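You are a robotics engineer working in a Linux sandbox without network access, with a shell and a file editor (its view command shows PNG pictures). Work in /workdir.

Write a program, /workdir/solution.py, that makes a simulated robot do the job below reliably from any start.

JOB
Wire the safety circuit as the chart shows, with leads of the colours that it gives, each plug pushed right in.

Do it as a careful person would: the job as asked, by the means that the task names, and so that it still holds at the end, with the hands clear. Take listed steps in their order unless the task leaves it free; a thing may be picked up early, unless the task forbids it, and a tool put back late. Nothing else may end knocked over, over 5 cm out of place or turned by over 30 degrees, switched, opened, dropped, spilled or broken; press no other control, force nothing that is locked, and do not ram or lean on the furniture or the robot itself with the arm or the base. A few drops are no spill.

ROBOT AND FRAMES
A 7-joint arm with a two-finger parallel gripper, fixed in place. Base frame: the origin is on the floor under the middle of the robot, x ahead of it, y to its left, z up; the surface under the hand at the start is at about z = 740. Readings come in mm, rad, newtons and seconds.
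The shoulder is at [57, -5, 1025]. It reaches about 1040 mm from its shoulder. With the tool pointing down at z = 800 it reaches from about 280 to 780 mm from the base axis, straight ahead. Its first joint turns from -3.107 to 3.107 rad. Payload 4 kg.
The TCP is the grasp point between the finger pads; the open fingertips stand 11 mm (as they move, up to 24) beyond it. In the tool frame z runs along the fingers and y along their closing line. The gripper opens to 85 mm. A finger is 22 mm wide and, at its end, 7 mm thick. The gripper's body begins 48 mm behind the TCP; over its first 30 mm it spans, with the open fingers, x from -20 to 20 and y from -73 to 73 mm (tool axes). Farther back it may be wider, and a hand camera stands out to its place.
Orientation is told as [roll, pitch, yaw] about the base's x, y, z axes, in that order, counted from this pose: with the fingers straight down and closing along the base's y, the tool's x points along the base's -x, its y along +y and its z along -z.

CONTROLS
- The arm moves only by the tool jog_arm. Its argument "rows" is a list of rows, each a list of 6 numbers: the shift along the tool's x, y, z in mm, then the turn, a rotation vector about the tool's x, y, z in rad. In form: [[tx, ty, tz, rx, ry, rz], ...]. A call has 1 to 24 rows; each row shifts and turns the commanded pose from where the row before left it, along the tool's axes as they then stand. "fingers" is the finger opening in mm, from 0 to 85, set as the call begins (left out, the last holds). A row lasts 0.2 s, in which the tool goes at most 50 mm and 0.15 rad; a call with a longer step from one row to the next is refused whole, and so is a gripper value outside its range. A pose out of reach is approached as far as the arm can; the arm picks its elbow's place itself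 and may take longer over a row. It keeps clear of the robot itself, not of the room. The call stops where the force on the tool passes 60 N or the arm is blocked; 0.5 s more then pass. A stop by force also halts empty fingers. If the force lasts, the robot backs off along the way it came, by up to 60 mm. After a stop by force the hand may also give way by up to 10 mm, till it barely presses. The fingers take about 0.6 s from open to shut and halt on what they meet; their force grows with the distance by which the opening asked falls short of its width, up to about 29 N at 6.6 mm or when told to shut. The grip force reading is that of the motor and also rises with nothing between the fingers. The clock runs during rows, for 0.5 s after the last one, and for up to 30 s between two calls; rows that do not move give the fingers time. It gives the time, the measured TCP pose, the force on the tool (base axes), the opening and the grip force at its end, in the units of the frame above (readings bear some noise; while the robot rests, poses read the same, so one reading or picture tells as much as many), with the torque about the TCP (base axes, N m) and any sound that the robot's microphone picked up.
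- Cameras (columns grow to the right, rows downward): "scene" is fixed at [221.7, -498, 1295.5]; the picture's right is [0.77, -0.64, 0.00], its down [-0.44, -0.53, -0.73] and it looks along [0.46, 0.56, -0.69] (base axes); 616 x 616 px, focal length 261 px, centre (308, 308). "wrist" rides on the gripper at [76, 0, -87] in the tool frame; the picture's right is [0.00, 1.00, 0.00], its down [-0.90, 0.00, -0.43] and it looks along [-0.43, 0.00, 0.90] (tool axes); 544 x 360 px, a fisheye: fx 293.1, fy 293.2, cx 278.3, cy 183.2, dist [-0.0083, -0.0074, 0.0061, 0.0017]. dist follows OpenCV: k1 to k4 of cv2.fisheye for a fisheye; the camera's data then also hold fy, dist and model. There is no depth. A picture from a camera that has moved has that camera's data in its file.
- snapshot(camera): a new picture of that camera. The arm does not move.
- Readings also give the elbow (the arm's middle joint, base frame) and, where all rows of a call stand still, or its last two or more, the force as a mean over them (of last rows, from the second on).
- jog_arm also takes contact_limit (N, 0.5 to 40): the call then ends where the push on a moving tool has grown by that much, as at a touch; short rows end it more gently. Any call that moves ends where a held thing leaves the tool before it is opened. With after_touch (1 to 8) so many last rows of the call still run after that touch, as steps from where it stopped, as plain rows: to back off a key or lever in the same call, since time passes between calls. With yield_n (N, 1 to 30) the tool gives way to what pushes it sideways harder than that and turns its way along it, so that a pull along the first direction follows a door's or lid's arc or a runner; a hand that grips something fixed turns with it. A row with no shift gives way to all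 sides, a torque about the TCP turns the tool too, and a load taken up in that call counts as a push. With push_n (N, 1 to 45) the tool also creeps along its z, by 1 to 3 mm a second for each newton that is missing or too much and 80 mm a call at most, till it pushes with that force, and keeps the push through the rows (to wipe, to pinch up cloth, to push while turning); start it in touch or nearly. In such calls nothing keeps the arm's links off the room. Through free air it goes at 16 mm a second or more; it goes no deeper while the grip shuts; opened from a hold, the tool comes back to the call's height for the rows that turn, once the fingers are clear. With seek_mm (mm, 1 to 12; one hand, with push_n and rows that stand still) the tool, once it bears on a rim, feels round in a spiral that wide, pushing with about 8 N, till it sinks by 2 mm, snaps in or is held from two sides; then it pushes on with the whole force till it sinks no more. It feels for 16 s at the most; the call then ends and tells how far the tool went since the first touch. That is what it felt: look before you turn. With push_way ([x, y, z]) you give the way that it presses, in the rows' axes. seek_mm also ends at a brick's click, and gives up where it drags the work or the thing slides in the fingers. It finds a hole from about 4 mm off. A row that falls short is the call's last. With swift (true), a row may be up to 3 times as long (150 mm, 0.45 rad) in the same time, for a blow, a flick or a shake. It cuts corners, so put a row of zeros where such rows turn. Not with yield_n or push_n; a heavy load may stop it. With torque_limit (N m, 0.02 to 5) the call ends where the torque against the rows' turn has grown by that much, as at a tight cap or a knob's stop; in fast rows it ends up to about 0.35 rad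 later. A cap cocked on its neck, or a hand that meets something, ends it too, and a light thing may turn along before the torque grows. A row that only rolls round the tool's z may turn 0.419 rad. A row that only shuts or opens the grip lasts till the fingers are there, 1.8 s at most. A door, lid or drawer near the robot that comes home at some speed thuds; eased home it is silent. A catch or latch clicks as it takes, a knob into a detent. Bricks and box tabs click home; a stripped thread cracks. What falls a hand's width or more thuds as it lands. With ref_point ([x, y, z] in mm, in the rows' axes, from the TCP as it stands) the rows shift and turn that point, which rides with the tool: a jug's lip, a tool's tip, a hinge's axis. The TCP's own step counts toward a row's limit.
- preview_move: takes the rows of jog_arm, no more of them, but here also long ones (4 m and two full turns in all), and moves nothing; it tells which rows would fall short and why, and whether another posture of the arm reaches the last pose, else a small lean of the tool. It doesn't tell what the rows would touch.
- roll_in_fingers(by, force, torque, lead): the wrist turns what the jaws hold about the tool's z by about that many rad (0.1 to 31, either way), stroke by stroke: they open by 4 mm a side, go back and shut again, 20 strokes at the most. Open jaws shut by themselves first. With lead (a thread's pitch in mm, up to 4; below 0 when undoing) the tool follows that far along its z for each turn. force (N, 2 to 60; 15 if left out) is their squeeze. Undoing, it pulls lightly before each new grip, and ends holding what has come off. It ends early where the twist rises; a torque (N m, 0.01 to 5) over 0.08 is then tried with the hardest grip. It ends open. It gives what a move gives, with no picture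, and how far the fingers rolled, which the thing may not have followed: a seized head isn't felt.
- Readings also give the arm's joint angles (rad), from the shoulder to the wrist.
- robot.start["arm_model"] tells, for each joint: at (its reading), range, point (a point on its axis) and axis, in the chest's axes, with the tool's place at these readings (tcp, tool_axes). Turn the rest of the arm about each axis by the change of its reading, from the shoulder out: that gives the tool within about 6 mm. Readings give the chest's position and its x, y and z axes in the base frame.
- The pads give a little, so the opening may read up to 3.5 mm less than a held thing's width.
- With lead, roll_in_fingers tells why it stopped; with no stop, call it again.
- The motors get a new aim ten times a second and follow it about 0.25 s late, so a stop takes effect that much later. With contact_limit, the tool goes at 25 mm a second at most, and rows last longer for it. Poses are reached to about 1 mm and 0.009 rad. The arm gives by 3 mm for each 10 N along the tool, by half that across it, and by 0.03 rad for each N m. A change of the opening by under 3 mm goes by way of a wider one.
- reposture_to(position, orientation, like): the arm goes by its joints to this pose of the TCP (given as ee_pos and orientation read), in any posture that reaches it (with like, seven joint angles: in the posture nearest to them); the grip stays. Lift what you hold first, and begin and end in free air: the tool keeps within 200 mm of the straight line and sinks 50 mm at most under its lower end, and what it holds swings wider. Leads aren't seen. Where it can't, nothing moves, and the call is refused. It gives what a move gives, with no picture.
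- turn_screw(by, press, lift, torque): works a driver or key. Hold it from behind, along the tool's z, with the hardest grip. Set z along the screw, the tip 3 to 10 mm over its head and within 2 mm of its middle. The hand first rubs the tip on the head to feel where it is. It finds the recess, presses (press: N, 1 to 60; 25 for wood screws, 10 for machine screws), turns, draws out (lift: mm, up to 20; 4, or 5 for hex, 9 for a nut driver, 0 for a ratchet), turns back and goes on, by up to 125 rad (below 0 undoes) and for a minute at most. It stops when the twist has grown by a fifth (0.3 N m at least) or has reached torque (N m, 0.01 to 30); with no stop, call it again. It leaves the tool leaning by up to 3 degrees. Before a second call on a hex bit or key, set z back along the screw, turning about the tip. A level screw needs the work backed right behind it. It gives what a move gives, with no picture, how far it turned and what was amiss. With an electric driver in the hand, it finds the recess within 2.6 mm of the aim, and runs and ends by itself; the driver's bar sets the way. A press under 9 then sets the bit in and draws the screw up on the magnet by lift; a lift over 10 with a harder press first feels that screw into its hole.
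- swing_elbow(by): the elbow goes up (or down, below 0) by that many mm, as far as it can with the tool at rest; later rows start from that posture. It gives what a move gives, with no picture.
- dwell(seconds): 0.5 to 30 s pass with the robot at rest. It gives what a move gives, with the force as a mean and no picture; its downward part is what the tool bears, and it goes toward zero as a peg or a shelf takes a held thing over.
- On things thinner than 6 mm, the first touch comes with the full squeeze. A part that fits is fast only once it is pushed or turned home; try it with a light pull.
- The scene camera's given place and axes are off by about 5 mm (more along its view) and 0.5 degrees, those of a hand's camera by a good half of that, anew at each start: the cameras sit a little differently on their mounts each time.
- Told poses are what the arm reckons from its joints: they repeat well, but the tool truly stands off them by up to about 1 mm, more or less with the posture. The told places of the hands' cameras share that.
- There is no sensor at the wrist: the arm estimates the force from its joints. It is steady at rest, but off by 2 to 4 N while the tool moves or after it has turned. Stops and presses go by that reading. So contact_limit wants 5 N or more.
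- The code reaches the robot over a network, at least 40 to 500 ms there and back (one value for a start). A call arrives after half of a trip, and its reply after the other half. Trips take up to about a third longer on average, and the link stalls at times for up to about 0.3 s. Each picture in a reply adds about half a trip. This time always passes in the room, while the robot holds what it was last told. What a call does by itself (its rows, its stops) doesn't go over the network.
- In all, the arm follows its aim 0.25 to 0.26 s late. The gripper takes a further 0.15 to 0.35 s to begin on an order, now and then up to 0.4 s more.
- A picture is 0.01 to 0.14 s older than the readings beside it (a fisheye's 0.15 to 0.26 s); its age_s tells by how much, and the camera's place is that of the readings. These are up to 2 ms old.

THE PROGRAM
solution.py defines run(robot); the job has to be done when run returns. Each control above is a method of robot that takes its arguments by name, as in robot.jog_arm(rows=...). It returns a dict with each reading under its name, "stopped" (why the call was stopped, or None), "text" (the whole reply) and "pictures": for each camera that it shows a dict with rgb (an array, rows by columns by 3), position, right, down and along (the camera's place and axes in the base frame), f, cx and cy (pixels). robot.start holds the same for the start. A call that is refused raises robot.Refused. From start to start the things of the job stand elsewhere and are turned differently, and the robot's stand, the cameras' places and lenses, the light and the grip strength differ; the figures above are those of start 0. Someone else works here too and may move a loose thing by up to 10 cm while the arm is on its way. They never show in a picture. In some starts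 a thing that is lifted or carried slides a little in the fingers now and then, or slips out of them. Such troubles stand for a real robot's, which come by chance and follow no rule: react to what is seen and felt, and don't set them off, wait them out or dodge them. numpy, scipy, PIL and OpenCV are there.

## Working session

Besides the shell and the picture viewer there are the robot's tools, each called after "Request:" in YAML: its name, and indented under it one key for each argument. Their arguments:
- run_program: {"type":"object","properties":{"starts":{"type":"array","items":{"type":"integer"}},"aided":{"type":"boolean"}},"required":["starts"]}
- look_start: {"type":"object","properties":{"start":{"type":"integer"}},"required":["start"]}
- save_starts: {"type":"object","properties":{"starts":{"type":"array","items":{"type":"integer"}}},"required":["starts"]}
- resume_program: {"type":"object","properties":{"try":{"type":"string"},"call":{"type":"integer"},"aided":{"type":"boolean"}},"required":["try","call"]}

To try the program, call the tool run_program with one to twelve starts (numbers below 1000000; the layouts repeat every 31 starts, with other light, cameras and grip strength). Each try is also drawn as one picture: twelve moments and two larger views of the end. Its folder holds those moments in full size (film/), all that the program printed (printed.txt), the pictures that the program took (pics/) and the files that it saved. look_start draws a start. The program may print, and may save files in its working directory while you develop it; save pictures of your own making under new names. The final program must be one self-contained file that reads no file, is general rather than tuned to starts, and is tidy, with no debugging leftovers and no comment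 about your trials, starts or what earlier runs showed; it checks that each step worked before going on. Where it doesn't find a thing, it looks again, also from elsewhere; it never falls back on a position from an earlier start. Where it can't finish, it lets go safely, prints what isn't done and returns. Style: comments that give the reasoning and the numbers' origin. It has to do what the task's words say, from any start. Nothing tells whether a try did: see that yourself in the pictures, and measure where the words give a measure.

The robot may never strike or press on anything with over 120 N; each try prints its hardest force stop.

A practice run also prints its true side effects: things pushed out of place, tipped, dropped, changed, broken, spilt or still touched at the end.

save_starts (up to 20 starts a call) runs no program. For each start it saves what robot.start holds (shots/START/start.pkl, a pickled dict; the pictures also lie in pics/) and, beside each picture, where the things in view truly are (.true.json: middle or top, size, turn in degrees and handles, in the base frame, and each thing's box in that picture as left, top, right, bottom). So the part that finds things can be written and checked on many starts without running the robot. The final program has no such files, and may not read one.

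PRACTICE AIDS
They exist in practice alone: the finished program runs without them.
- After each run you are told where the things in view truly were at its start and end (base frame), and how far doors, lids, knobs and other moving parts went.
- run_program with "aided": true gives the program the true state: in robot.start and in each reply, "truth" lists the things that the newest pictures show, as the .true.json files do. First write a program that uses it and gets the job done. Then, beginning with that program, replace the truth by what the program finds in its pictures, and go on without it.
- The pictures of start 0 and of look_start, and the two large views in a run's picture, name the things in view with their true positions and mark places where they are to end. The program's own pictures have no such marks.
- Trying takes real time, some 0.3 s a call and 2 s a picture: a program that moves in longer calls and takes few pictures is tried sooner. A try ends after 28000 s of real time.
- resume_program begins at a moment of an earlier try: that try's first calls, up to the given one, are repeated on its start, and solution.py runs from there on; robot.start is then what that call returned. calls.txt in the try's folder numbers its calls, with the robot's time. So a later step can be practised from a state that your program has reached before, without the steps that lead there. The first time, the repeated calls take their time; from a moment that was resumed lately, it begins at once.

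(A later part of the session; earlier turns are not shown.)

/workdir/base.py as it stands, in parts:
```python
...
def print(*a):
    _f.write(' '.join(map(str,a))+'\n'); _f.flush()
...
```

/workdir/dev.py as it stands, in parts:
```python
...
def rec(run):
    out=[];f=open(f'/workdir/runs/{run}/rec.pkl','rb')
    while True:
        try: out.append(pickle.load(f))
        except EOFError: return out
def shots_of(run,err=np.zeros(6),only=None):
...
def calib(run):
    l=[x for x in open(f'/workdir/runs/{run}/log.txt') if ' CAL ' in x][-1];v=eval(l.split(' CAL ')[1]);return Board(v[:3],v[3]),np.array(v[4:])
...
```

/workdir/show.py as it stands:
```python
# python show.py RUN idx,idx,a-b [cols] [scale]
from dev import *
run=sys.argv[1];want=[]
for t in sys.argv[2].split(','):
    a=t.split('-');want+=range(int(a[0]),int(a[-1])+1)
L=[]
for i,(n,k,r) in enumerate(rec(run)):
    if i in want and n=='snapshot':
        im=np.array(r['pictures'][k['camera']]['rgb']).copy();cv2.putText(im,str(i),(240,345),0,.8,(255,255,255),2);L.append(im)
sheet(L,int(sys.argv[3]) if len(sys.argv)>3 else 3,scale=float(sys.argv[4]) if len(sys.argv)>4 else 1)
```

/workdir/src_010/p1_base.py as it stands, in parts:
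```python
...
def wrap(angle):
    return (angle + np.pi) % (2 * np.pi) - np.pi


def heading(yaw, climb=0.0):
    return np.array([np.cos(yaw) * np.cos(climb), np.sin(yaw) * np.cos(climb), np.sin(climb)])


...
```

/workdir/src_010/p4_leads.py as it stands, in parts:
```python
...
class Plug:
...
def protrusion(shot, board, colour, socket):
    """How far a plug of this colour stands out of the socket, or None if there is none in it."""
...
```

View /workdir/v/a.png

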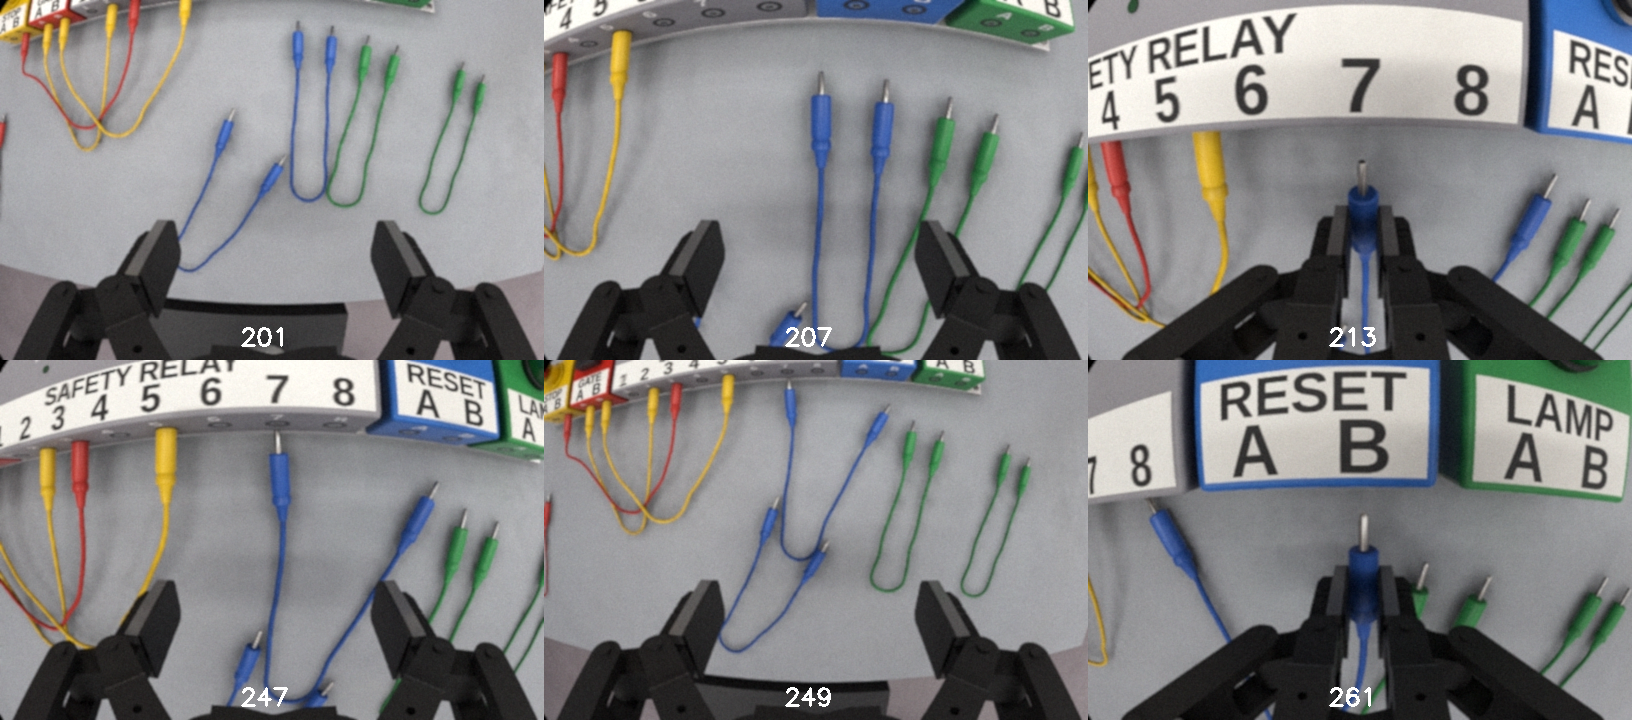

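```bash
cd /workdir
cat t2.py; python - <<'EOF'
from dev import *
R=rec('011_start2')
for i in (213,247,261):
    print(i)
    for t in R[i][2]['truth']:
        if 'blue plug' in str(t.get('name',t)): print('   ',t)
for i in (211,212,215,239,242):
    print(i,[t for t in R[i][2].get('truth',[]) if 'blue plug' in str(t)][:4])
EOF
```

```text
from dev import *
import re
L=[];D=[]
for run in sys.argv[1:]:
    b,e=calib(run);I={int(l[1:].split()[0]):l for l in open(f'runs/{run}/log.txt') if 'INHAND' in l};S=shots_of(run,e,I);out=[]
    for i,l in I.items():
        c=np.array(eval(l.split('centre')[1]));d=np.array(eval(re.search(r'INHAND (\[.*?\])',l)[1]));s=S[i]
        col=max(COLOURS,key=lambda k:sample(s.cover[k],s.project(c+np.array([[8,0,0],[-20,0,0],[-25,0,0]]))).sum())
        exp=Plug(col,c-d-[3,0,0],b.yaw);h=Hold(exp,*s.tool);exp=h.plug_pose(*s.tool);f=fit_plug([s],exp,h.prior(*s.tool))
        out.append([i,*(f.middle-exp.middle)[[0,2]],(f.at(59)-exp.at(59))[2],np.degrees(f.climb),f.support])
        if len(out)%4==1:L.append(draw(s,[f],k=5)[140*5:290*5,245*5:315*5])
    out=np.array(out);print(run);np.set_printoptions(linewidth=200,suppress=True,precision=1);print(out.T)
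sheet(L[:10],5)
213
    {'name': 'blue plug', 'centre': [422.0, 37.0, 746.0], 'size': [13.0, 13.0, 59.0], 'yaw': -111.0, 'tilt': 90, 'foot_top_z': [740.0, 753.0]}
    {'name': 'blue plug', 'centre': [371.0, -20.0, 746.0], 'size': [13.0, 13.0, 59.0], 'yaw': -122.0, 'tilt': 90, 'foot_top_z': [740.0, 753.0]}
    {'name': 'blue plug', 'centre': [550.0, 14.0, 772.0], 'size': [13.0, 13.0, 59.0], 'yaw': -83.0, 'tilt': 109, 'foot_top_z': [755.0, 789.0]}
    {'name': 'blue plug', 'centre': [535.0, -90.0, 746.0], 'size': [13.0, 13.0, 59.0], 'yaw': -109.0, 'tilt': 90, 'foot_top_z': [740.0, 753.0]}
247
    {'name': 'blue plug', 'centre': [422.0, 38.0, 746.0], 'size': [13.0, 13.0, 59.0], 'yaw': -111.0, 'tilt': 90, 'foot_top_z': [740.0, 753.0]}
    {'name': 'blue plug', 'centre': [372.0, -18.0, 746.0], 'size': [13.0, 13.0, 59.0], 'yaw': -121.0, 'tilt': 90, 'foot_top_z': [738.0, 754.0]}
    {'name': 'blue plug', 'centre': [565.0, 13.0, 751.0], 'size': [13.0, 13.0, 59.0], 'yaw': -86.0, 'tilt': 102, 'foot_top_z': [738.0, 763.0]}
261
    {'name': 'blue plug', 'centre': [422.0, 38.0, 746.0], 'size': [13.0, 13.0, 59.0], 'yaw': -111.0, 'tilt': 90, 'foot_top_z': [740.0, 753.0]}
    {'name': 'blue plug', 'centre': [372.0, -18.0, 746.0], 'size': [13.0, 13.0, 59.0], 'yaw': -121.0, 'tilt': 90, 'foot_top_z': [738.0, 754.0]}
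    {'name': 'blue plug', 'centre': [563.0, 18.0, 746.0], 'size': [13.0, 13.0, 59.0], 'yaw': -63.0, 'tilt': 90, 'foot_top_z': [738.0, 754.0]}
    {'name': 'blue plug', 'centre': [551.0, -102.0, 774.0], 'size': [13.0, 13.0, 59.0], 'yaw': -90.0, 'tilt': 91, 'foot_top_z': [767.0, 781.0]}
211 [{'name': 'blue plug', 'centre': [422.0, 37.0, 746.0], 'size': [13.0, 13.0, 59.0], 'yaw': -111.0, 'tilt': 90, 'foot_top_z': [740.0, 753.0]}, {'name': 'blue plug', 'centre': [371.0, -20.0, 746.0], 'size': [13.0, 13.0, 59.0], 'yaw': -122.0, 'tilt': 90, 'foot_top_z': [740.0, 753.0]}, {'name': 'blue plug', 'centre': [529.0, -47.0, 747.0], 'size': [13.0, 13.0, 59.0], 'yaw': -91.0, 'tilt': 90, 'foot_top_z': [740.0, 753.0]}, {'name': 'blue plug', 'centre': [525.0, -87.0, 746.0], 'size': [13.0, 13.0, 59.0], 'yaw': -95.0, 'tilt': 90, 'foot_top_z': [740.0, 753.0]}]
212 [{'name': 'blue plug', 'centre': [422.0, 37.0, 746.0], 'size': [13.0, 13.0, 59.0], 'yaw': -111.0, 'tilt': 90, 'foot_top_z': [740.0, 753.0]}, {'name': 'blue plug', 'centre': [371.0, -20.0, 746.0], 'size': [13.0, 13.0, 59.0], 'yaw': -122.0, 'tilt': 90, 'foot_top_z': [740.0, 753.0]}, {'name': 'blue plug', 'centre': [550.0, 14.0, 772.0], 'size': [13.0, 13.0, 59.0], 'yaw': -83.0, 'tilt': 109, 'foot_top_z': [755.0, 789.0]}, {'name': 'blue plug', 'centre': [535.0, -90.0, 746.0], 'size': [13.0, 13.0, 59.0], 'yaw': -109.0, 'tilt': 90, 'foot_top_z': [740.0, 753.0]}]
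215 [{'name': 'blue plug', 'centre': [422.0, 38.0, 746.0], 'size': [13.0, 13.0, 59.0], 'yaw': -111.0, 'tilt': 90, 'foot_top_z': [740.0, 753.0]}, {'name': 'blue plug', 'centre': [372.0, -18.0, 746.0], 'size': [13.0, 13.0, 59.0], 'yaw': -121.0, 'tilt': 90, 'foot_top_z': [738.0, 754.0]}, {'name': 'blue plug', 'centre': [566.0, 15.0, 770.0], 'size': [13.0, 13.0, 59.0], 'yaw': -83.0, 'tilt': 110, 'foot_top_z': [753.0, 788.0]}, {'name': 'blue plug', 'centre': [540.0, -91.0, 746.0], 'size': [13.0, 13.0, 59.0], 'yaw': -111.0, 'tilt': 90, 'foot_top_z': [738.0, 754.0]}]
239 [{'name': 'blue plug', 'centre': [422.0, 38.0, 746.0], 'size': [13.0, 13.0, 59.0], 'yaw': -111.0, 'tilt': 90, 'foot_top_z': [740.0, 753.0]}, {'name': 'blue plug', 'centre': [372.0, -18.0, 746.0], 'size': [13.0, 13.0, 59.0], 'yaw': -121.0, 'tilt': 90, 'foot_top_z': [738.0, 754.0]}, {'name': 'blue plug', 'centre': [570.0, 15.0, 763.0], 'size': [13.0, 13.0, 59.0], 'yaw': -82.0, 'tilt': 112, 'foot_top_z': [745.0, 782.0]}, {'name': 'blue plug', 'centre': [539.0, -93.0, 746.0], 'size': [13.0, 13.0, 59.0], 'yaw': -118.0, 'tilt': 90, 'foot_top_z': [739.0, 754.0]}]
242 [{'name': 'blue plug', 'centre': [422.0, 38.0, 746.0], 'size': [13.0, 13.0, 59.0], 'yaw': -111.0, 'tilt': 90, 'foot_top_z': [740.0, 753.0]}, {'name': 'blue plug', 'centre': [372.0, -18.0, 746.0], 'size': [13.0, 13.0, 59.0], 'yaw': -121.0, 'tilt': 90, 'foot_top_z': [738.0, 754.0]}, {'name': 'blue plug', 'centre': [573.0, 15.0, 759.0], 'size': [13.0, 13.0, 59.0], 'yaw': -77.0, 'tilt': 123, 'foot_top_z': [736.0, 782.0]}, {'name': 'blue plug', 'centre': [539.0, -92.0, 746.0], 'size': [13.0, 13.0, 59.0], 'yaw': -118.0, 'tilt': 90, 'foot_top_z': [740.0, 753.0]}]
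```

```bash
cd /workdir && cat > t5.py <<'EOF'
# in-hand data set with truth (aided runs): python t5.py build RUNPREFIX...
from dev import *
import re
D=[]
for pre in sys.argv[1:]:
  for d in sorted(glob.glob('runs/'+pre+'*')):
    run=d[5:];b,e=calib(run);I={};col=None
    for l in open(d+'/log.txt'):
        if '] MOVE ' in l: col=l.split('MOVE ')[1].split()[0]
        if 'INHAND' in l: I[int(l[1:].split()[0])]=(l,col)
    S=shots_of(run,e,I)
    for i,(l,col) in I.items():
        c=np.array(eval(l.split('centre')[1]));dd=np.array(eval(re.search(r'INHAND (\[.*?\])',l)[1]));s=S[i]
        cl,yw=[np.radians(float(re.search(k+r' ([-\d.e]+)',l)[1])) for k in ('climb','yaw')]
        exp=Plug(col,c-3*heading(yw,cl)-dd,b.yaw)
        T=[t for t in s.truth or [] if t['name']==col+' plug' and np.linalg.norm(np.array(t['centre'])-c)<25]
        if not T: continue
        t=T[0];tr=Plug(col,np.zeros(3),np.radians(t['yaw']+90),np.radians(t['tilt']-90));tr.middle=np.array(t['centre'])-3*tr.axis
        s.truth=None
        data=dict(rgb=s.rgb.astype(np.uint8),f=s.focal[0],fy=s.focal[1],cx=s.centre[0],cy=s.centre[1],dist=list(s.distortion[:-1][::-1]))
        D.append((run,i,(data,(s.told_origin,s.told_axes),s.tool,e),col,np.r_[exp.middle,exp.yaw,0],np.r_[tr.middle,tr.yaw,tr.climb]))
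print(len(D));pickle.dump(D,open('inhand_'+'_'.join(sys.argv[1:])+'.pkl','wb'))
for run,i,_,col,e,t in D:
    if abs(t[4])>.06 or abs(wrap(2*t[3])/2)>.04 or np.linalg.norm(t[:3]-e[:3])>3.5: print(run,i,col,np.round(t[:3]-e[:3],1),np.degrees(t[3:]).round())
EOF
python t5.py 009 011
```

```text
186
009_start2 366 blue [ 3.8 -0.2 -0.1] [0. 0.]
009_start3 280 red [-0.3 -0.  -1.2] [-1.  8.]
009_start9 210 red [ 1.1 -0.7 -0.4] [-1.  4.]
009_start9 329 yellow [ 6.1 -0.4 -0.2] [181.   3.]
009_start9 351 yellow [ 9.1 -0.4 -0.3] [181.   1.]
011_start2 213 blue [ 0.3 -0.7 -3.1] [ 7. 19.]
011_start7 444 blue [ 1.4 -0.6 -0.4] [ 1. -4.]
011_start9 543 yellow [ 7.3 -0.5 -1.1] [180.   0.]
011_start9 583 yellow [ 6.2 -0.6 -0.1] [178.   1.]
```

```bash
cd /workdir && grep -v '  \. ' runs/011_start9/log.txt | grep -v -E "found|stretch|INHAND|PROBE|PUSH" | sed -E 's/\[\(\[\(0.*//' | cut -c1-170 | grep -A75 -m1 "MOVE red" | head -90
```

```text
[106 187] MOVE red [-80.06, 223.59, 6.54] -> 6
[112 196] MEASURE red [565.86, 324.75, 746.68] 17.88 -0.34 support 1.0 moved 0.63
[112 196] GRASP (24, 'opening', 23.0, 'crowding', 0, 'lean', [0.08, -0.0])
[116 203] CLOSED [0.02, -0.19, 0.54] gap 12.9 F [-1.0, 1.2, -0.5]
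[119 218] INJECT 14 16 [592.8, 151.2, 802.5] 0.0
[119 218] SETBACK the plug snagged or was lost on the way
[123 224] PAIR red [(None, [542.0, 422.0], 19), (None, [591.0, 376.0], 50), (None, [529.0, 460.0], 20), (None, [605.0, 152.0], -23)] 
[123 224] MOVE red [-38.0, 51.05, 6.45] -> 6
[129 233] MEASURE red [607.46, 152.25, 750.55] -27.23 -16.49 support 1.0 moved 8.73
[129 233] GRASP None
[135 241] PULL red 5 crowding 22.06 shift [-223.59, -12.15, -0.0] turn 0.49
[140 250] CLOSED [-0.51, -0.11, -0.36] gap 0.0 F [1.3, -0.1, -1.2]
[140 250] SETBACK the fingers did not shut on what they went for
[144 255] PAIR red [(None, [592.0, 376.0], 50), (None, [529.0, 459.0], 19), (None, [542.0, 422.0], 20), (None, [607.0, 152.0], -24)] 
[144 255] MOVE red [-36.25, 51.09, 6.45] -> 6
[150 264] MEASURE red [608.91, 151.99, 750.06] -27.78 -13.88 support 1.0 moved 7.38
[150 264] GRASP None
[156 273] PULL red 5 crowding 18.19 shift [-225.25, -12.37, -0.0] turn 0.49
[161 282] CLOSED [-0.36, 0.16, -0.16] gap 0.0 F [0.8, -1.3, -0.3]
[161 282] SETBACK the fingers did not shut on what they went for
[165 287] PAIR red [(None, [595.0, 375.0], 50), (None, [529.0, 460.0], 19), (None, [542.0, 422.0], 19), (None, [607.0, 151.0], -26)] 
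[165 287] MOVE red [-36.03, 50.25, 6.45] -> 6
[171 296] MEASURE red [609.75, 150.8, 749.46] -28.68 -12.73 support 1.0 moved 6.48
[171 296] GRASP None
[177 305] PULL red 5 crowding 16.36 shift [-225.94, -13.42, -0.0] turn 0.53
[182 314] CLOSED [-0.34, 0.22, 0.04] gap 0.0 F [-0.2, -0.4, 0.4]
[182 314] SETBACK the fingers did not shut on what they went for
[186 320] PAIR red [(None, [597.0, 374.0], 49), (None, [529.0, 460.0], 19), (None, [542.0, 422.0], 19), (None, [610.0, 151.0], -27)] 
[186 320] MOVE red [-33.87, 50.18, 6.45] -> 6
[192 329] MEASURE red [611.78, 150.33, 748.99] -29.08 -10.69 support 1.0 moved 5.41
[192 329] GRASP None
[198 337] PULL red 5 crowding 15.19 shift [-228.12, -13.8, -0.0] turn 0.55
[202 345] CLOSED [0.19, 0.05, 0.34] gap 0.0 F [0.1, 0.5, 1.5]
[202 345] SETBACK the fingers did not shut on what they went for
[206 351] PAIR red [(None, [598.0, 375.0], 50), (None, [529.0, 460.0], 19), (None, [543.0, 422.0], 19), (None, [612.0, 150.0], -29)] 
[206 351] MOVE red [-31.52, 49.28, 6.47] -> 6
[212 360] MEASURE red [613.97, 149.58, 748.43] -30.19 -9.07 support 1.0 moved 4.62
[212 360] GRASP None
[218 368] PULL red 5 crowding 14.86 shift [-230.99, -14.04, -0.0] turn 0.57
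[222 376] CLOSED [0.14, -0.1, 0.04] gap 0.0 F [0.1, 1.6, 0.0]
[222 376] SETBACK the fingers did not shut on what they went for
[226 381] PAIR red [(None, [598.0, 375.0], 49), (None, [529.0, 460.0], 20), (None, [542.0, 422.0], 19), (None, [612.0, 152.0], -29)] 
[226 381] MOVE red [-31.6, 50.68, 6.47] -> 6
[232 390] MEASURE red [613.93, 150.91, 748.65] -29.89 -8.8 support 1.0 moved 4.48
[232 390] GRASP None
[238 399] PULL red 5 crowding 16.83 shift [-230.71, -14.35, -0.0] turn 0.56
[243 407] CLOSED [-0.48, 0.68, 0.44] gap 0.0 F [0.0, 0.9, 0.0]
[243 407] SETBACK the fingers did not shut on what they went for
[247 413] PAIR red [(None, [599.0, 375.0], 49), (None, [529.0, 460.0], 19), (None, [542.0, 422.0], 19), (None, [613.0, 151.0], -31)] 
[247 413] MOVE red [-30.79, 50.04, 6.47] -> 6
[253 422] MEASURE red [614.69, 149.98, 748.43] -32.95 -8.91 support 1.0 moved 4.52
[253 422] GRASP None
[259 431] PULL red 11 crowding 23.94 shift [-226.47, -33.25, -0.0] turn 0.53
[264 439] CLOSED [0.02, -0.02, -0.36] gap 3.2 F [0.7, -0.7, 0.5]
[268 449] SETBACK the plug had to be pulled clear first
[272 454] PAIR red [(None, [529.0, 460.0], 19), (None, [543.0, 422.0], 19), (None, [604.0, 377.0], 46), (None, [609.0, 152.0], -26)] 
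[272 454] MOVE red [-34.68, 51.57, 6.45] -> 6
[278 463] MEASURE red [610.82, 152.58, 749.71] -30.01 -13.44 support 1.0 moved 7.11
[278 463] GRASP None
[284 471] PULL red 11 crowding 0.0 shift [-222.28, -31.35, -0.0] turn 0.62
[288 478] CLOSED [-0.28, -0.32, -0.06] gap 3.2 F [-1.1, 1.1, -0.1]
[292 488] SETBACK the plug had to be pulled clear first
[296 493] PAIR red [(None, [543.0, 422.0], 19), (None, [529.0, 460.0], 19), (None, [605.0, 148.0], -29), (None, [607.0, 376.0], 46)] 
[296 493] MOVE red [-38.73, 47.53, 6.44] -> 6
[302 502] MEASURE red [606.57, 148.57, 749.88] -33.39 -15.07 support 1.0 moved 8.03
[302 502] GRASP (18, 'opening', 23.0, 'crowding', 10, 'lean', [0.16, -0.1])
[306 510] CLOSED [0.09, 0.12, -0.15] gap 12.4 F [-0.8, -0.9, -0.8]
[306 510] UNHOOK
[310 518] INJECT 7 13 [578.7, 158.1, 827.9] 0.0
[310 518] SETBACK the plug snagged or was lost on the way
[314 523] PAIR red [(None, [529.0, 460.0], 19), (None, [604.0, 379.0], 43), (None, [542.0, 422.0], 19), (None, [598.0, 150.0], -37)] 
[314 523] MOVE red [-45.53, 48.91, 6.45] -> 6
[320 532] MEASURE red [599.68, 149.12, 750.92] -39.86 -18.04 support 1.0 moved 9.34
[320 532] GRASP (18, 'opening', 23.0, 'crowding', 22, 'lean', [0.08, 0.0])
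[326 541] PULL red 19 crowding 12.25 shift [-183.78, -59.53, -0.0] turn 0.64
[331 550] CLOSED [0.47, -0.85, 0.54] gap 2.8 F [-1.1, 0.6, -0.3]
```

```bash
cd /workdir && python show.py 011_start9 123,129,135,259,272,284,296,314,339 3 1; awk -F'[][ ]' '($2>=260 && $2<=268) || ($2>=285 && $2<=292)|| ($2>=135 && $2<=140)' runs/011_start9/log.txt | cut -c1-250
```

```text
[135 241]    stretch 5 [-82.85, 76.01, 24.0] plain 0.9700000286102295 22
[135 241]    stretch 7 [-91.44, 80.81, 25.0] plain 1.0 42
[135 241]    stretch 9 [-100.1, 85.83, 25.0] plain 1.0 48
[135 241]    stretch 11 [-108.65, 91.21, 25.0] plain 1.0 20
[135 241]    stretch 13 [-117.48, 95.69, 24.0] plain 0.9800000190734863 24
[135 241]    stretch 15 [-126.04, 100.31, 23.0] plain 0.7699999809265137 55
[135 241]    stretch 17 [-134.39, 105.41, 21.0] plain 0.7099999785423279 47
[135 241]    stretch 19 [-142.81, 110.87, 19.0] plain 0.7400000095367432 34
[135 241]    stretch 21 [-151.48, 116.15, 17.0] plain 0.6800000071525574 22
[135 241]    stretch 23 [-160.16, 121.33, 15.0] plain 0.6399999856948853 79
[135 241]    stretch 25 [-169.38, 125.33, 13.0] plain 0.7099999785423279 113
[135 241] PULL red 5 crowding 22.06 shift [-223.59, -12.15, -0.0] turn 0.49
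[136 244]   . jog 6 {'fingers': 11.500000000000009} [560.0, 174.9, 836.6] [-0.002, -0.002, 2.649] F [0.1, -0.7, 1.6] g 11.5 j7 -0.63  
[137 246]   . jog 5  [559.5, 176.0, 797.3] [-0.002, -0.002, 2.648] F [-0.9, -0.8, 2.5] g 11.5 j7 -0.61  
[138 247]   . jog 4 {'contact_limit': 8} [559.8, 175.6, 782.8] [0.006, 0.0, 2.647] F [0.7, -0.7, 0.2] g 11.5 j7 -0.62  
[139 248]   . jog 1  [559.4, 175.6, 781.6] [-0.003, -0.002, 2.648] F [0.5, 0.6, -0.7] g 11.3 j7 -0.61  
[140 250]   . jog 2 {'fingers': 0} [559.4, 175.5, 781.7] [-0.003, 0.0, 2.648] F [1.3, -0.1, -1.2] g 0.0 j7 -0.61  
[140 250] CLOSED [-0.51, -0.11, -0.36] gap 0.0 F [1.3, -0.1, -1.2]
[140 250] SETBACK the fingers did not shut on what they went for
[260 433]   . jog 5 {'fingers': 13.999999999999966} [544.8, 196.6, 825.9] [0.002, 0.003, 2.614] F [0.8, -1.5, -0.1] g 14.0 j7 -0.87  
[261 435]   . jog 5  [544.9, 195.6, 786.1] [0.002, 0.003, 2.614] F [0.1, -0.2, 0.5] g 14.0 j7 -0.86  
[262 436]   . jog 2  [544.8, 196.8, 786.6] [0.004, -0.004, 2.614] F [-0.6, -0.2, -0.2] g 14.0 j7 -0.86  
[263 438]   . jog 4 {'contact_limit': 8} [545.0, 196.1, 770.5] [-0.007, 0.0, 2.615] F [0.7, 0.0, -0.2] g 14.0 j7 -0.85  
[264 439]   . jog 2 {'fingers': 0} [544.9, 196.2, 770.7] [-0.007, 0.004, 2.615] F [0.7, -0.7, 0.5] g 3.2 j7 -0.85  
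[264 439] CLOSED [0.02, -0.02, -0.36] gap 3.2 F [0.7, -0.7, 0.5]
[265 442]   . jog 15 {'contact_limit': 9} [536.6, 195.2, 802.1] [-0.016, 0.011, 2.616] F [2.3, 1.2, -0.5] g 3.2 j7 -0.86  stopped in row 4: the force on the tool changed by as much as was asked; the commanded pose now lies on the row's line, as far a
[266 444]   . jog 4 {'contact_limit': 9} [540.1, 195.4, 766.1] [-0.014, 0.017, 2.607] F [7.9, -0.7, 2.9] g 3.2 j7 -0.86  
[267 447]   . jog 2 {'fingers': 13.2} [541.8, 195.9, 767.6] [-0.017, 0.023, 2.607] F [1.5, -1.6, -0.7] g 13.1 j7 -0.87  
[268 449]   . jog 6  [540.7, 197.1, 839.8] [-0.005, 0.007, 2.608] F [0.3, -0.6, -1.0] g 13.1 j7 -0.87  
[268 449] SETBACK the plug had to be pulled clear first
[285 474]   . jog 5 {'fingers': 13.99999999999998} [540.3, 196.1, 831.4] [0.002, -0.002, 2.524] F [1.4, 0.0, -0.4] g 14.5 j7 -0.94  
[286 476]   . jog 5  [541.0, 196.8, 792.0] [0.002, -0.002, 2.524] F [1.6, -1.6, -0.8] g 14.5 j7 -0.94  
[287 477]   . jog 3 {'contact_limit': 8} [540.4, 196.2, 776.7] [0.002, 0.002, 2.529] F [-0.7, 0.6, -0.5] g 14.5 j7 -0.93  
[288 478]   . jog 2 {'fingers': 0} [540.4, 196.2, 777.0] [0.0, 0.004, 2.531] F [-1.1, 1.1, -0.1] g 3.2 j7 -0.93  
[288 478] CLOSED [-0.28, -0.32, -0.06] gap 3.2 F [-1.1, 1.1, -0.1]
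[289 481]   . jog 15 {'contact_limit': 9} [536.7, 195.8, 808.3] [-0.009, 0.017, 2.532] F [4.0, 0.1, -0.8] g 3.2 j7 -0.94  stopped in row 4: the force on the tool changed by as much as was asked; the commanded pose now lies on the row's line, as far a
[290 484]   . jog 5 {'contact_limit': 9} [539.7, 196.7, 766.8] [-0.009, 0.019, 2.532] F [5.1, -0.9, 4.4] g 3.2 j7 -0.93  
[291 487]   . jog 2 {'fingers': 13.2} [541.2, 196.7, 768.9] [-0.01, 0.024, 2.534] F [1.1, 0.2, -0.8] g 13.1 j7 -0.93  
[292 488]   . jog 6  [539.6, 198.1, 839.4] [0.0, 0.005, 2.534] F [0.0, 0.6, -0.4] g 13.1 j7 -0.94  
[292 488] SETBACK the plug had to be pulled clear first
```

View /workdir/v/a.png

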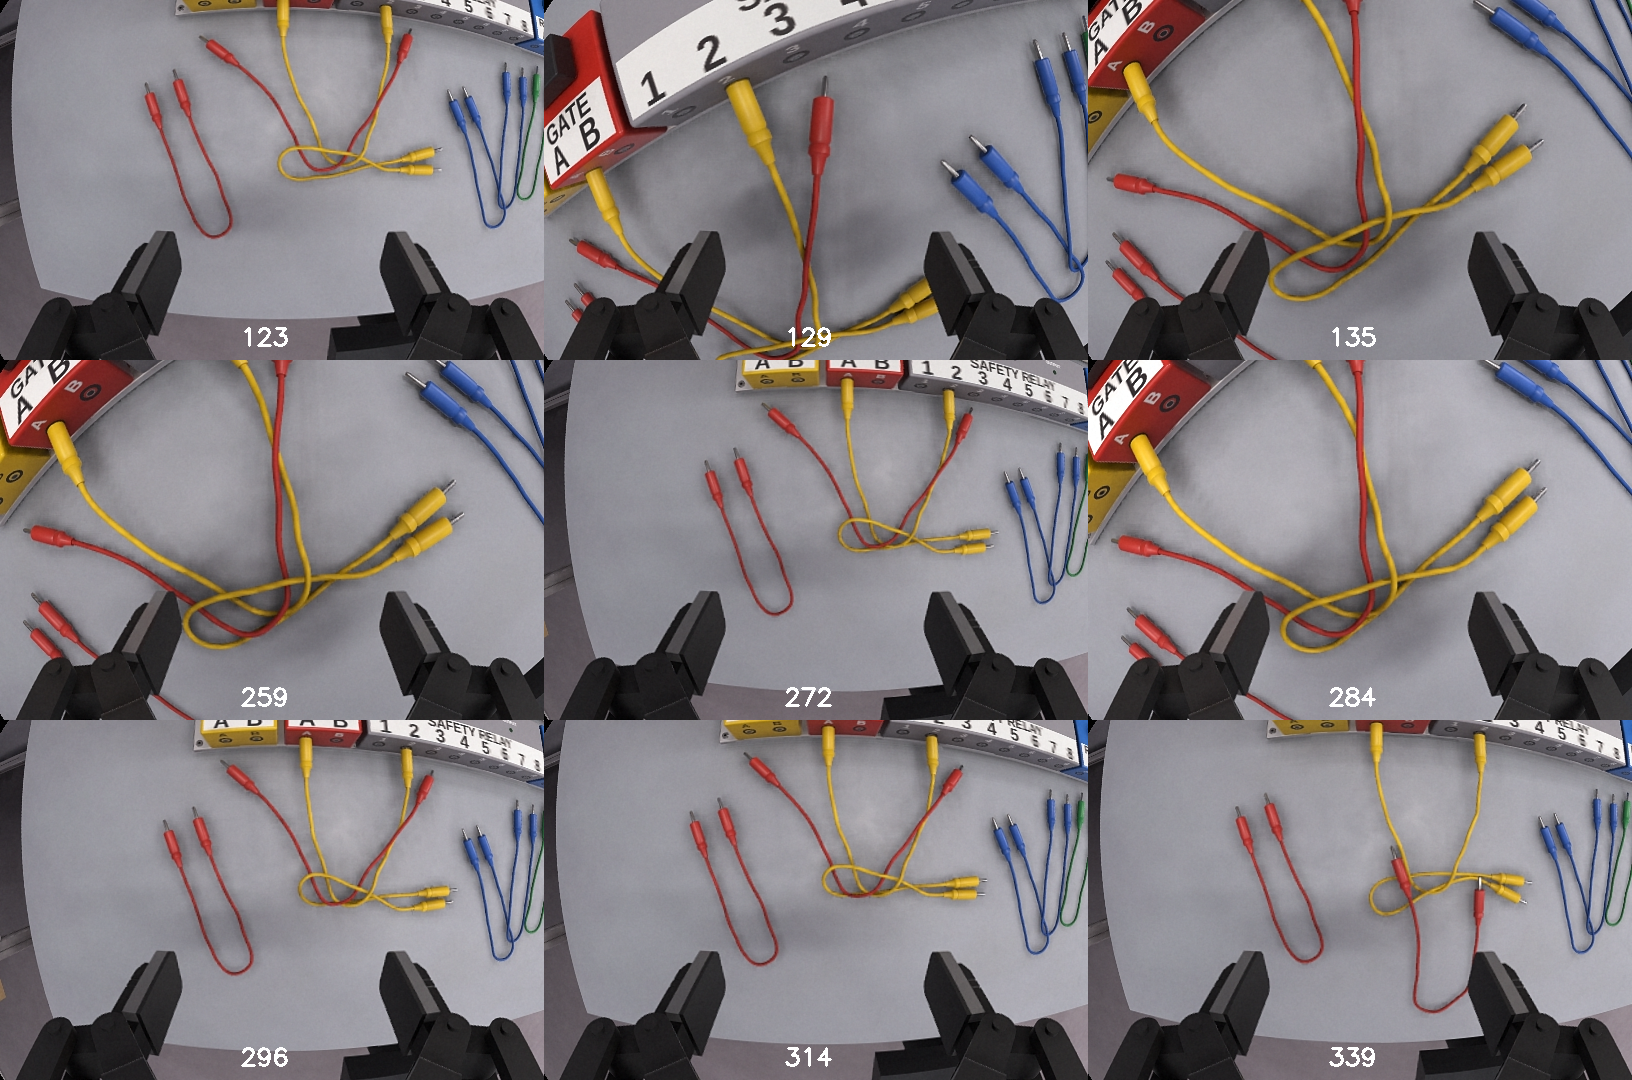

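```bash
cd /workdir && grep -v '  \. ' runs/011_start6/log.txt | grep -v -E "found|stretch|INHAND|PROBE|PUSH|PAIR" | cut -c1-140 | awk -F'[][ ]' '($2>=120 && $2<=390)' | grep -v "had to be" | head -70; echo ......;  grep -v '  \. ' runs/011_start6/log.txt | grep -v -E "found|stretch|INHAND|PROBE|PUSH|PAIR|had to be" | cut -c1-140 | awk -F'[][ ]' '($2>=640 && $2<=935)' | head -70
```

```text
[120 206] SEATED yellow 2 [-0.03, -0.16, 0.59] [(0.0, 1.0), (0.1, 1.0), (2.9, 0.83), (4.9, 0.53)]
[122 209] MOVE yellow [-85.6, 10.89, 6.54] -> 3
[128 218] MEASURE yellow [559.77, 108.69, 745.44] -47.43 -0.48 support 1.0 moved 0.49
[128 218] GRASP (24, 'opening', 23.0, 'crowding', 0, 'lean', [0.08, -0.0])
[132 225] CLOSED [0.51, -0.39, 0.12] gap 12.0 F [0.7, 0.0, -0.5]
[135 237] INJECT 11 16 [588.7, 249.8, 829.1] 0.0
[135 237] SETBACK the plug snagged or was lost on the way
[139 242] MOVE yellow [-47.06, 70.1, 6.57] -> 3
[145 250] MEASURE yellow [598.5, 168.55, 748.41] -34.9 -11.51 support 0.9100000262260437 moved 6.01
[145 250] GRASP None
[151 258] PULL yellow 7 crowding 33.64 shift [-196.47, -34.34, -0.0] turn 0.36
[155 265] CLOSED [-0.1, -0.02, 0.12] gap 3.6 F [-0.7, -0.9, 0.4]
[162 278] MOVE yellow [-53.29, 64.69, 6.52] -> 3
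[168 287] MEASURE yellow [592.05, 163.04, 748.52] -43.26 -13.31 support 1.0 moved 6.89
[168 287] GRASP None
[174 295] PULL yellow 5 crowding 15.5 shift [-193.12, -27.85, -0.0] turn 0.47
[178 302] CLOSED [0.33, -0.27, 0.22] gap 3.6 F [-0.1, -0.1, -0.8]
[185 314] MOVE yellow [-44.51, 75.57, 6.53] -> 3
[191 323] MEASURE yellow [601.24, 174.28, 748.56] -24.72 -10.62 support 0.8199999928474426 moved 5.52
[191 323] GRASP None
[197 331] PULL yellow 5 crowding 31.5 shift [-194.57, -20.81, -0.0] turn 0.37
[201 338] CLOSED [-0.52, 0.39, -0.18] gap 3.6 F [-0.2, -0.5, 0.6]
[208 350] MOVE yellow [-43.09, 80.5, 6.51] -> 3
[214 359] MEASURE yellow [603.47, 179.37, 748.03] -18.11 -12.02 support 0.7900000214576721 moved 6.22
[214 359] GRASP None
[220 367] PULL yellow 7 crowding 36.17 shift [-194.82, -22.43, -0.0] turn 0.31
[224 374] CLOSED [-0.54, -0.05, 0.32] gap 3.6 F [-0.1, -0.2, -0.3]
[231 386] MOVE yellow [-44.33, 74.62, 6.53] -> 3
[237 395] MEASURE yellow [601.26, 173.61, 749.29] -24.94 -13.89 support 0.8199999928474426 moved 7.21
[237 395] GRASP None
[243 403] PULL yellow 7 crowding 5.5 shift [-195.95, -22.0, -0.0] turn 0.43
[247 410] CLOSED [0.5, -0.03, 0.52] gap 3.2 F [-0.6, -0.1, -0.2]
[255 423] MOVE yellow [-89.59, 18.57, 6.52] -> 3
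[261 432] MEASURE yellow [555.39, 115.86, 745.67] -62.21 -0.39 support 1.0 moved 0.34
[261 432] GRASP (24, 'opening', 23.0, 'crowding', 0, 'lean', [0.08, 0.0])
[265 440] CLOSED [-0.11, 0.21, -0.08] gap 12.5 F [0.0, 0.1, 0.4]
[275 462] SEATED yellow 3 [0.39, 0.19, 0.31] [(-0.4, 0.81), (0.8, 0.8), (8.2, 0.58), (4.2, 0.6)]
[277 465] MOVE yellow [-27.12, 158.06, 6.56] -> 8
[283 473] MEASURE yellow [618.91, 256.08, 745.67] -34.44 0.36 support 0.75 moved 0.67
[283 473] GRASP None
[289 481] PULL yellow 25 crowding 1.56 shift [-27.26, -8.41, 0.0] turn 0.13
[294 489] CLOSED [0.1, 0.78, 1.52] gap 2.8 F [-1.3, 0.1, 3.9]
[308 509] MOVE yellow [-41.53, 173.67, 6.51] -> 8
[314 518] SETBACK the plug is no longer where it was seen
[318 523] MOVE yellow [-47.58, 174.3, 6.51] -> 8
[324 532] SETBACK the plug is no longer where it was seen
[328 537] MOVE red [-103.38, 335.79, 6.52] -> 4
[334 546] MEASURE red [543.43, 435.62, 745.66] -9.8 -0.58 support 1.0 moved 0.31
[334 546] GRASP (24, 'opening', 23.0, 'crowding', 0, 'lean', [0.08, -0.0])
[338 553] CLOSED [0.01, 0.38, 0.72] gap 12.7 F [-0.6, 0.2, 0.4]
[348 579] SEATED red 4 [-0.05, 0.07, 0.45] [(0.0, 1.0), (0.2, 0.94), (2.5, 0.83), (1.5, 0.53)]
[350 581] MOVE red [-99.71, 320.44, 6.49] -> 0
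[356 590] MEASURE red [545.5, 423.57, 745.87] 60.67 -0.22 support 1.0 moved 0.39
[356 590] GRASP (24, 'opening', 23.0, 'crowding', 0, 'lean', [0.08, -0.0])
[360 598] CLOSED [-0.15, 0.36, 0.52] gap 12.0 F [-0.2, 0.3, 0.1]
[371 618] SEATED red 0 [-0.12, -0.04, 0.43] [(0.1, 1.0), (0.2, 1.0), (2.4, 0.83), (0.8, 0.47)]
[373 620] MOVE red [-227.27, 214.06, 6.48] -> 6
[379 628] MEASURE red [419.01, 312.05, 745.56] -35.1 -0.17 support 1.0 moved 0.63
[379 628] GRASP (24, 'opening', 23.0, 'crowding', 0, 'lean', [0.08, 0.0])
[383 636] CLOSED [0.67, 0.09, 0.22] gap 12.7 F [0.3, -1.0, -1.1]
......
[653 1086] MOVE green [-38.07, -66.54, 6.49] -> 9
[659 1095] MEASURE green [608.33, 34.98, 745.71] 24.58 0.07 support 1.0 moved 0.22
[659 1095] GRASP None
[665 1103] PULL green 23 crowding 80.31 shift [-134.76, -2.54, -0.0] turn -0.16
[670 1111] TOUCH [1.4, 0.45, 5.22]
[670 1111] SETBACK a finger came down on something
[684 1132] MOVE green [-38.2, -66.08, 6.49] -> 9
[690 1141] MEASURE green [608.22, 34.99, 745.59] 24.49 -0.03 support 1.0 moved 0.44
[690 1141] GRASP None
[696 1148] PULL green 23 crowding 65.47 shift [-134.68, -2.31, -0.0] turn -0.14
[702 1158] CLOSED [-0.45, -0.11, 0.22] gap 2.4 F [-0.5, -0.5, 2.9]
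[720 1187] MOVE green [-41.1, -67.57, 6.49] -> 9
[726 1195] MEASURE green [605.57, 33.56, 745.7] 22.79 0.49 support 1.0 moved 0.51
[726 1195] GRASP None
[732 1203] PULL green 25 crowding 39.31 shift [-121.23, 1.91, -0.0] turn 0.05
[737 1211] CLOSED [1.03, -1.97, 2.12] gap 3.2 F [-0.5, -1.5, 4.4]
[744 1226] MOVE green [-162.02, -196.22, 6.45] -> 14
[750 1235] MEASURE green [484.37, -97.45, 745.91] -19.82 -0.33 support 1.0 moved 0.51
[750 1235] GRASP (24, 'opening', 23.0, 'crowding', 0, 'lean', [0.08, 0.0])
[756 1245] CLOSED [0.04, 0.67, 0.12] gap 12.5 F [-0.3, -0.2, 0.2]
[766 1266] SEATED green 14 [0.57, 0.11, 0.29] [(-0.6, 1.0), (0.3, 0.99), (1.7, 0.84), (-7.9, 0.71)]
[768 1269] MOVE green [-153.48, -88.52, 6.48] -> 9
[774 1277] MEASURE green [492.25, 13.38, 745.64] 43.92 -0.1 support 1.0 moved 0.59
[774 1277] GRASP (24, 'opening', 22.5, 'crowding', 1, 'lean', [0.08, -0.0])
[778 1284] CLOSED [0.01, 0.23, 0.32] gap 12.0 F [0.6, -0.4, 0.2]
[781 1295] INJECT 9 14 [574.8, 42.9, 829.1] 12.0
[781 1295] ASIDE green [-64.81, -56.72, 70.18] -> [-235.0, -115.86, 7.5]
[785 1309] SETBACK the plug snagged or was lost on the way
[790 1315] MOVE green [-232.51, -119.25, 6.48] -> 9
[796 1324] MEASURE green [414.09, -17.95, 749.85] 57.44 10.64 support 1.0 moved 6.04
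[796 1324] GRASP (24, 'opening', 23.0, 'crowding', 6, 'lean', [0.24, -0.0])
[801 1331] CLOSED [0.33, 0.03, 0.19] gap 12.7 F [0.2, -0.6, 1.2]
[801 1331] UNHOOK
[813 1359] SEATED green 9 [-0.1, -0.1, 0.32] [(0.1, 1.0), (0.2, 1.0), (2.0, 0.84), (-5.6, 0.61)]
[815 1361] MOVE blue [-218.1, -100.0, 6.46] -> 12
[821 1369] MEASURE blue [427.47, -2.6, 746.3] -47.0 0.34 support 1.0 moved 0.9
[821 1369] GRASP (24, 'opening', 23.0, 'crowding', 0, 'lean', [0.08, 0.0])
[826 1377] CLOSED [0.31, -0.32, 0.32] gap 12.7 F [-0.6, 0.6, -0.4]
[836 1401] SEATED blue 12 [0.65, 0.2, 0.5] [(-0.7, 0.99), (0.9, 0.95), (2.1, 0.83), (2.2, 0.47)]
[838 1404] MOVE blue [-112.8, -41.25, 6.48] -> 7
[844 1412] MEASURE blue [532.84, 61.11, 745.61] 45.75 -0.31 support 1.0 moved 0.24
[844 1412] GRASP (24, 'opening', 23.0, 'crowding', 0, 'lean', [0.08, -0.0])
[848 1419] CLOSED [0.08, 0.04, -0.08] gap 12.0 F [0.5, 0.2, -0.7]
[858 1439] SEATED blue 7 [-0.2, -0.25, 0.36] [(0.2, 1.0), (0.3, 1.0), (2.2, 0.83), (-3.0, 0.5)]
[860 1442] MOVE green [15.56, -366.95, 6.47] -> 11
[866 1450] MEASURE green [661.73, -266.95, 745.97] 2.78 -0.1 support 1.0 moved 0.44
[866 1450] GRASP (24, 'opening', 23.0, 'crowding', 0, 'lean', [0.08, 0.0])
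[871 1459] CLOSED [0.18, 0.49, 0.12] gap 12.7 F [0.6, 0.8, -0.6]
[874 1480] INJECT 22 22 [592.1, -18.9, 791.9] 0.0
[874 1480] SETBACK the plug snagged or was lost on the way
[878 1486] SEATED red 0 [-0.24, -0.24, 0.49] [(0.2, 1.0), (0.4, 1.0), (2.6, 0.83), (2.5, 0.53)]
[878 1486] SEATED red 1 [-0.25, -0.11, 0.53] [(0.3, 1.0), (0.4, 1.0), (2.5, 0.83), (6.5, 0.56)]
[880 1488] SEATED yellow 2 [-1.03, -0.19, 0.57] [(-0.4, 0.92), (1.0, 0.99), (3.5, 0.83), (6.5, 0.61)]
[880 1488] SEATED yellow 3 [-2.1, 0.16, 0.31] [(2.1, 0.83), (2.1, 0.83), (5.2, 0.64), (8.0, 0.55)]
[882 1490] SEATED red 4 [-0.08, -0.08, 0.51] [(0.1, 0.97), (0.5, 0.94), (2.6, 0.83), (3.4, 0.53)]
[882 1490] SEATED yellow 5 [-1.81, 0.1, 0.55] [(1.8, 1.0), (2.0, 1.0), (3.9, 0.89), (6.8, 0.67)]
[884 1492] SEATED red 6 [0.24, 0.19, 0.44] [(-0.2, 1.0), (0.2, 0.97), (2.4, 0.83), (6.3, 0.56)]
[884 1492] SEATED blue 7 [0.07, 0.05, 0.38] [(-0.1, 1.0), (0.1, 1.0), (2.1, 0.81), (-2.1, 0.78)]
[886 1495] SEATED green 9 [0.15, -0.03, 0.37] [(-0.1, 1.0), (-0.0, 1.0), (1.8, 0.85), (-2.8, 0.78)]
[888 1496] SEATED blue 10 [-2.09, -0.15, 0.4] [(2.1, 0.97), (2.1, 1.0), (3.6, 0.94), (6.6, 0.61)]
[890 1499] SEATED blue 12 [-0.89, -0.0, 0.14] [(0.8, 0.95), (0.9, 0.97), (2.2, 0.84), (0.6, 0.53)]
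[890 1499] SEATED blue 13 [0.46, 0.12, 0.43] [(-0.5, 0.96), (1.0, 0.95), (2.2, 0.84), (1.1, 0.5)]
[892 1501] SEATED green 14 [0.79, 0.22, 0.28] [(-0.8, 1.0), (0.5, 0.98), (1.6, 0.81), (6.7, 0.53)]
[906 1526] SEATED red 0 [-0.12, -0.04, 0.49] [(0.1, 1.0), (0.2, 0.97), (2.7, 0.83), (5.7, 0.53)]
[906 1526] SEATED red 1 [-0.11, 0.08, 0.54] [(0.1, 1.0), (0.2, 1.0), (2.5, 0.83), (3.3, 0.47)]
[908 1528] SEATED yellow 2 [0.39, -0.31, 0.59] [(-0.4, 0.94), (1.1, 0.94), (3.4, 0.8), (6.4, 0.61)]
[908 1528] SEATED yellow 3 [-1.8, 0.13, 0.29] [(1.8, 0.84), (1.9, 0.84), (5.2, 0.61), (8.7, 0.53)]
[910 1530] SEATED red 4 [-0.16, -0.13, 0.52] [(0.2, 0.97), (0.3, 0.97), (2.7, 0.83), (3.6, 0.53)]
[910 1530] SEATED yellow 5 [-1.76, 0.08, 0.58] [(1.8, 1.0), (2.2, 1.0), (4.0, 0.89), (6.9, 0.67)]
[912 1532] SEATED red 6 [0.34, 0.24, 0.5] [(-0.3, 0.97), (0.1, 0.97), (2.4, 0.83), (6.5, 0.56)]
```

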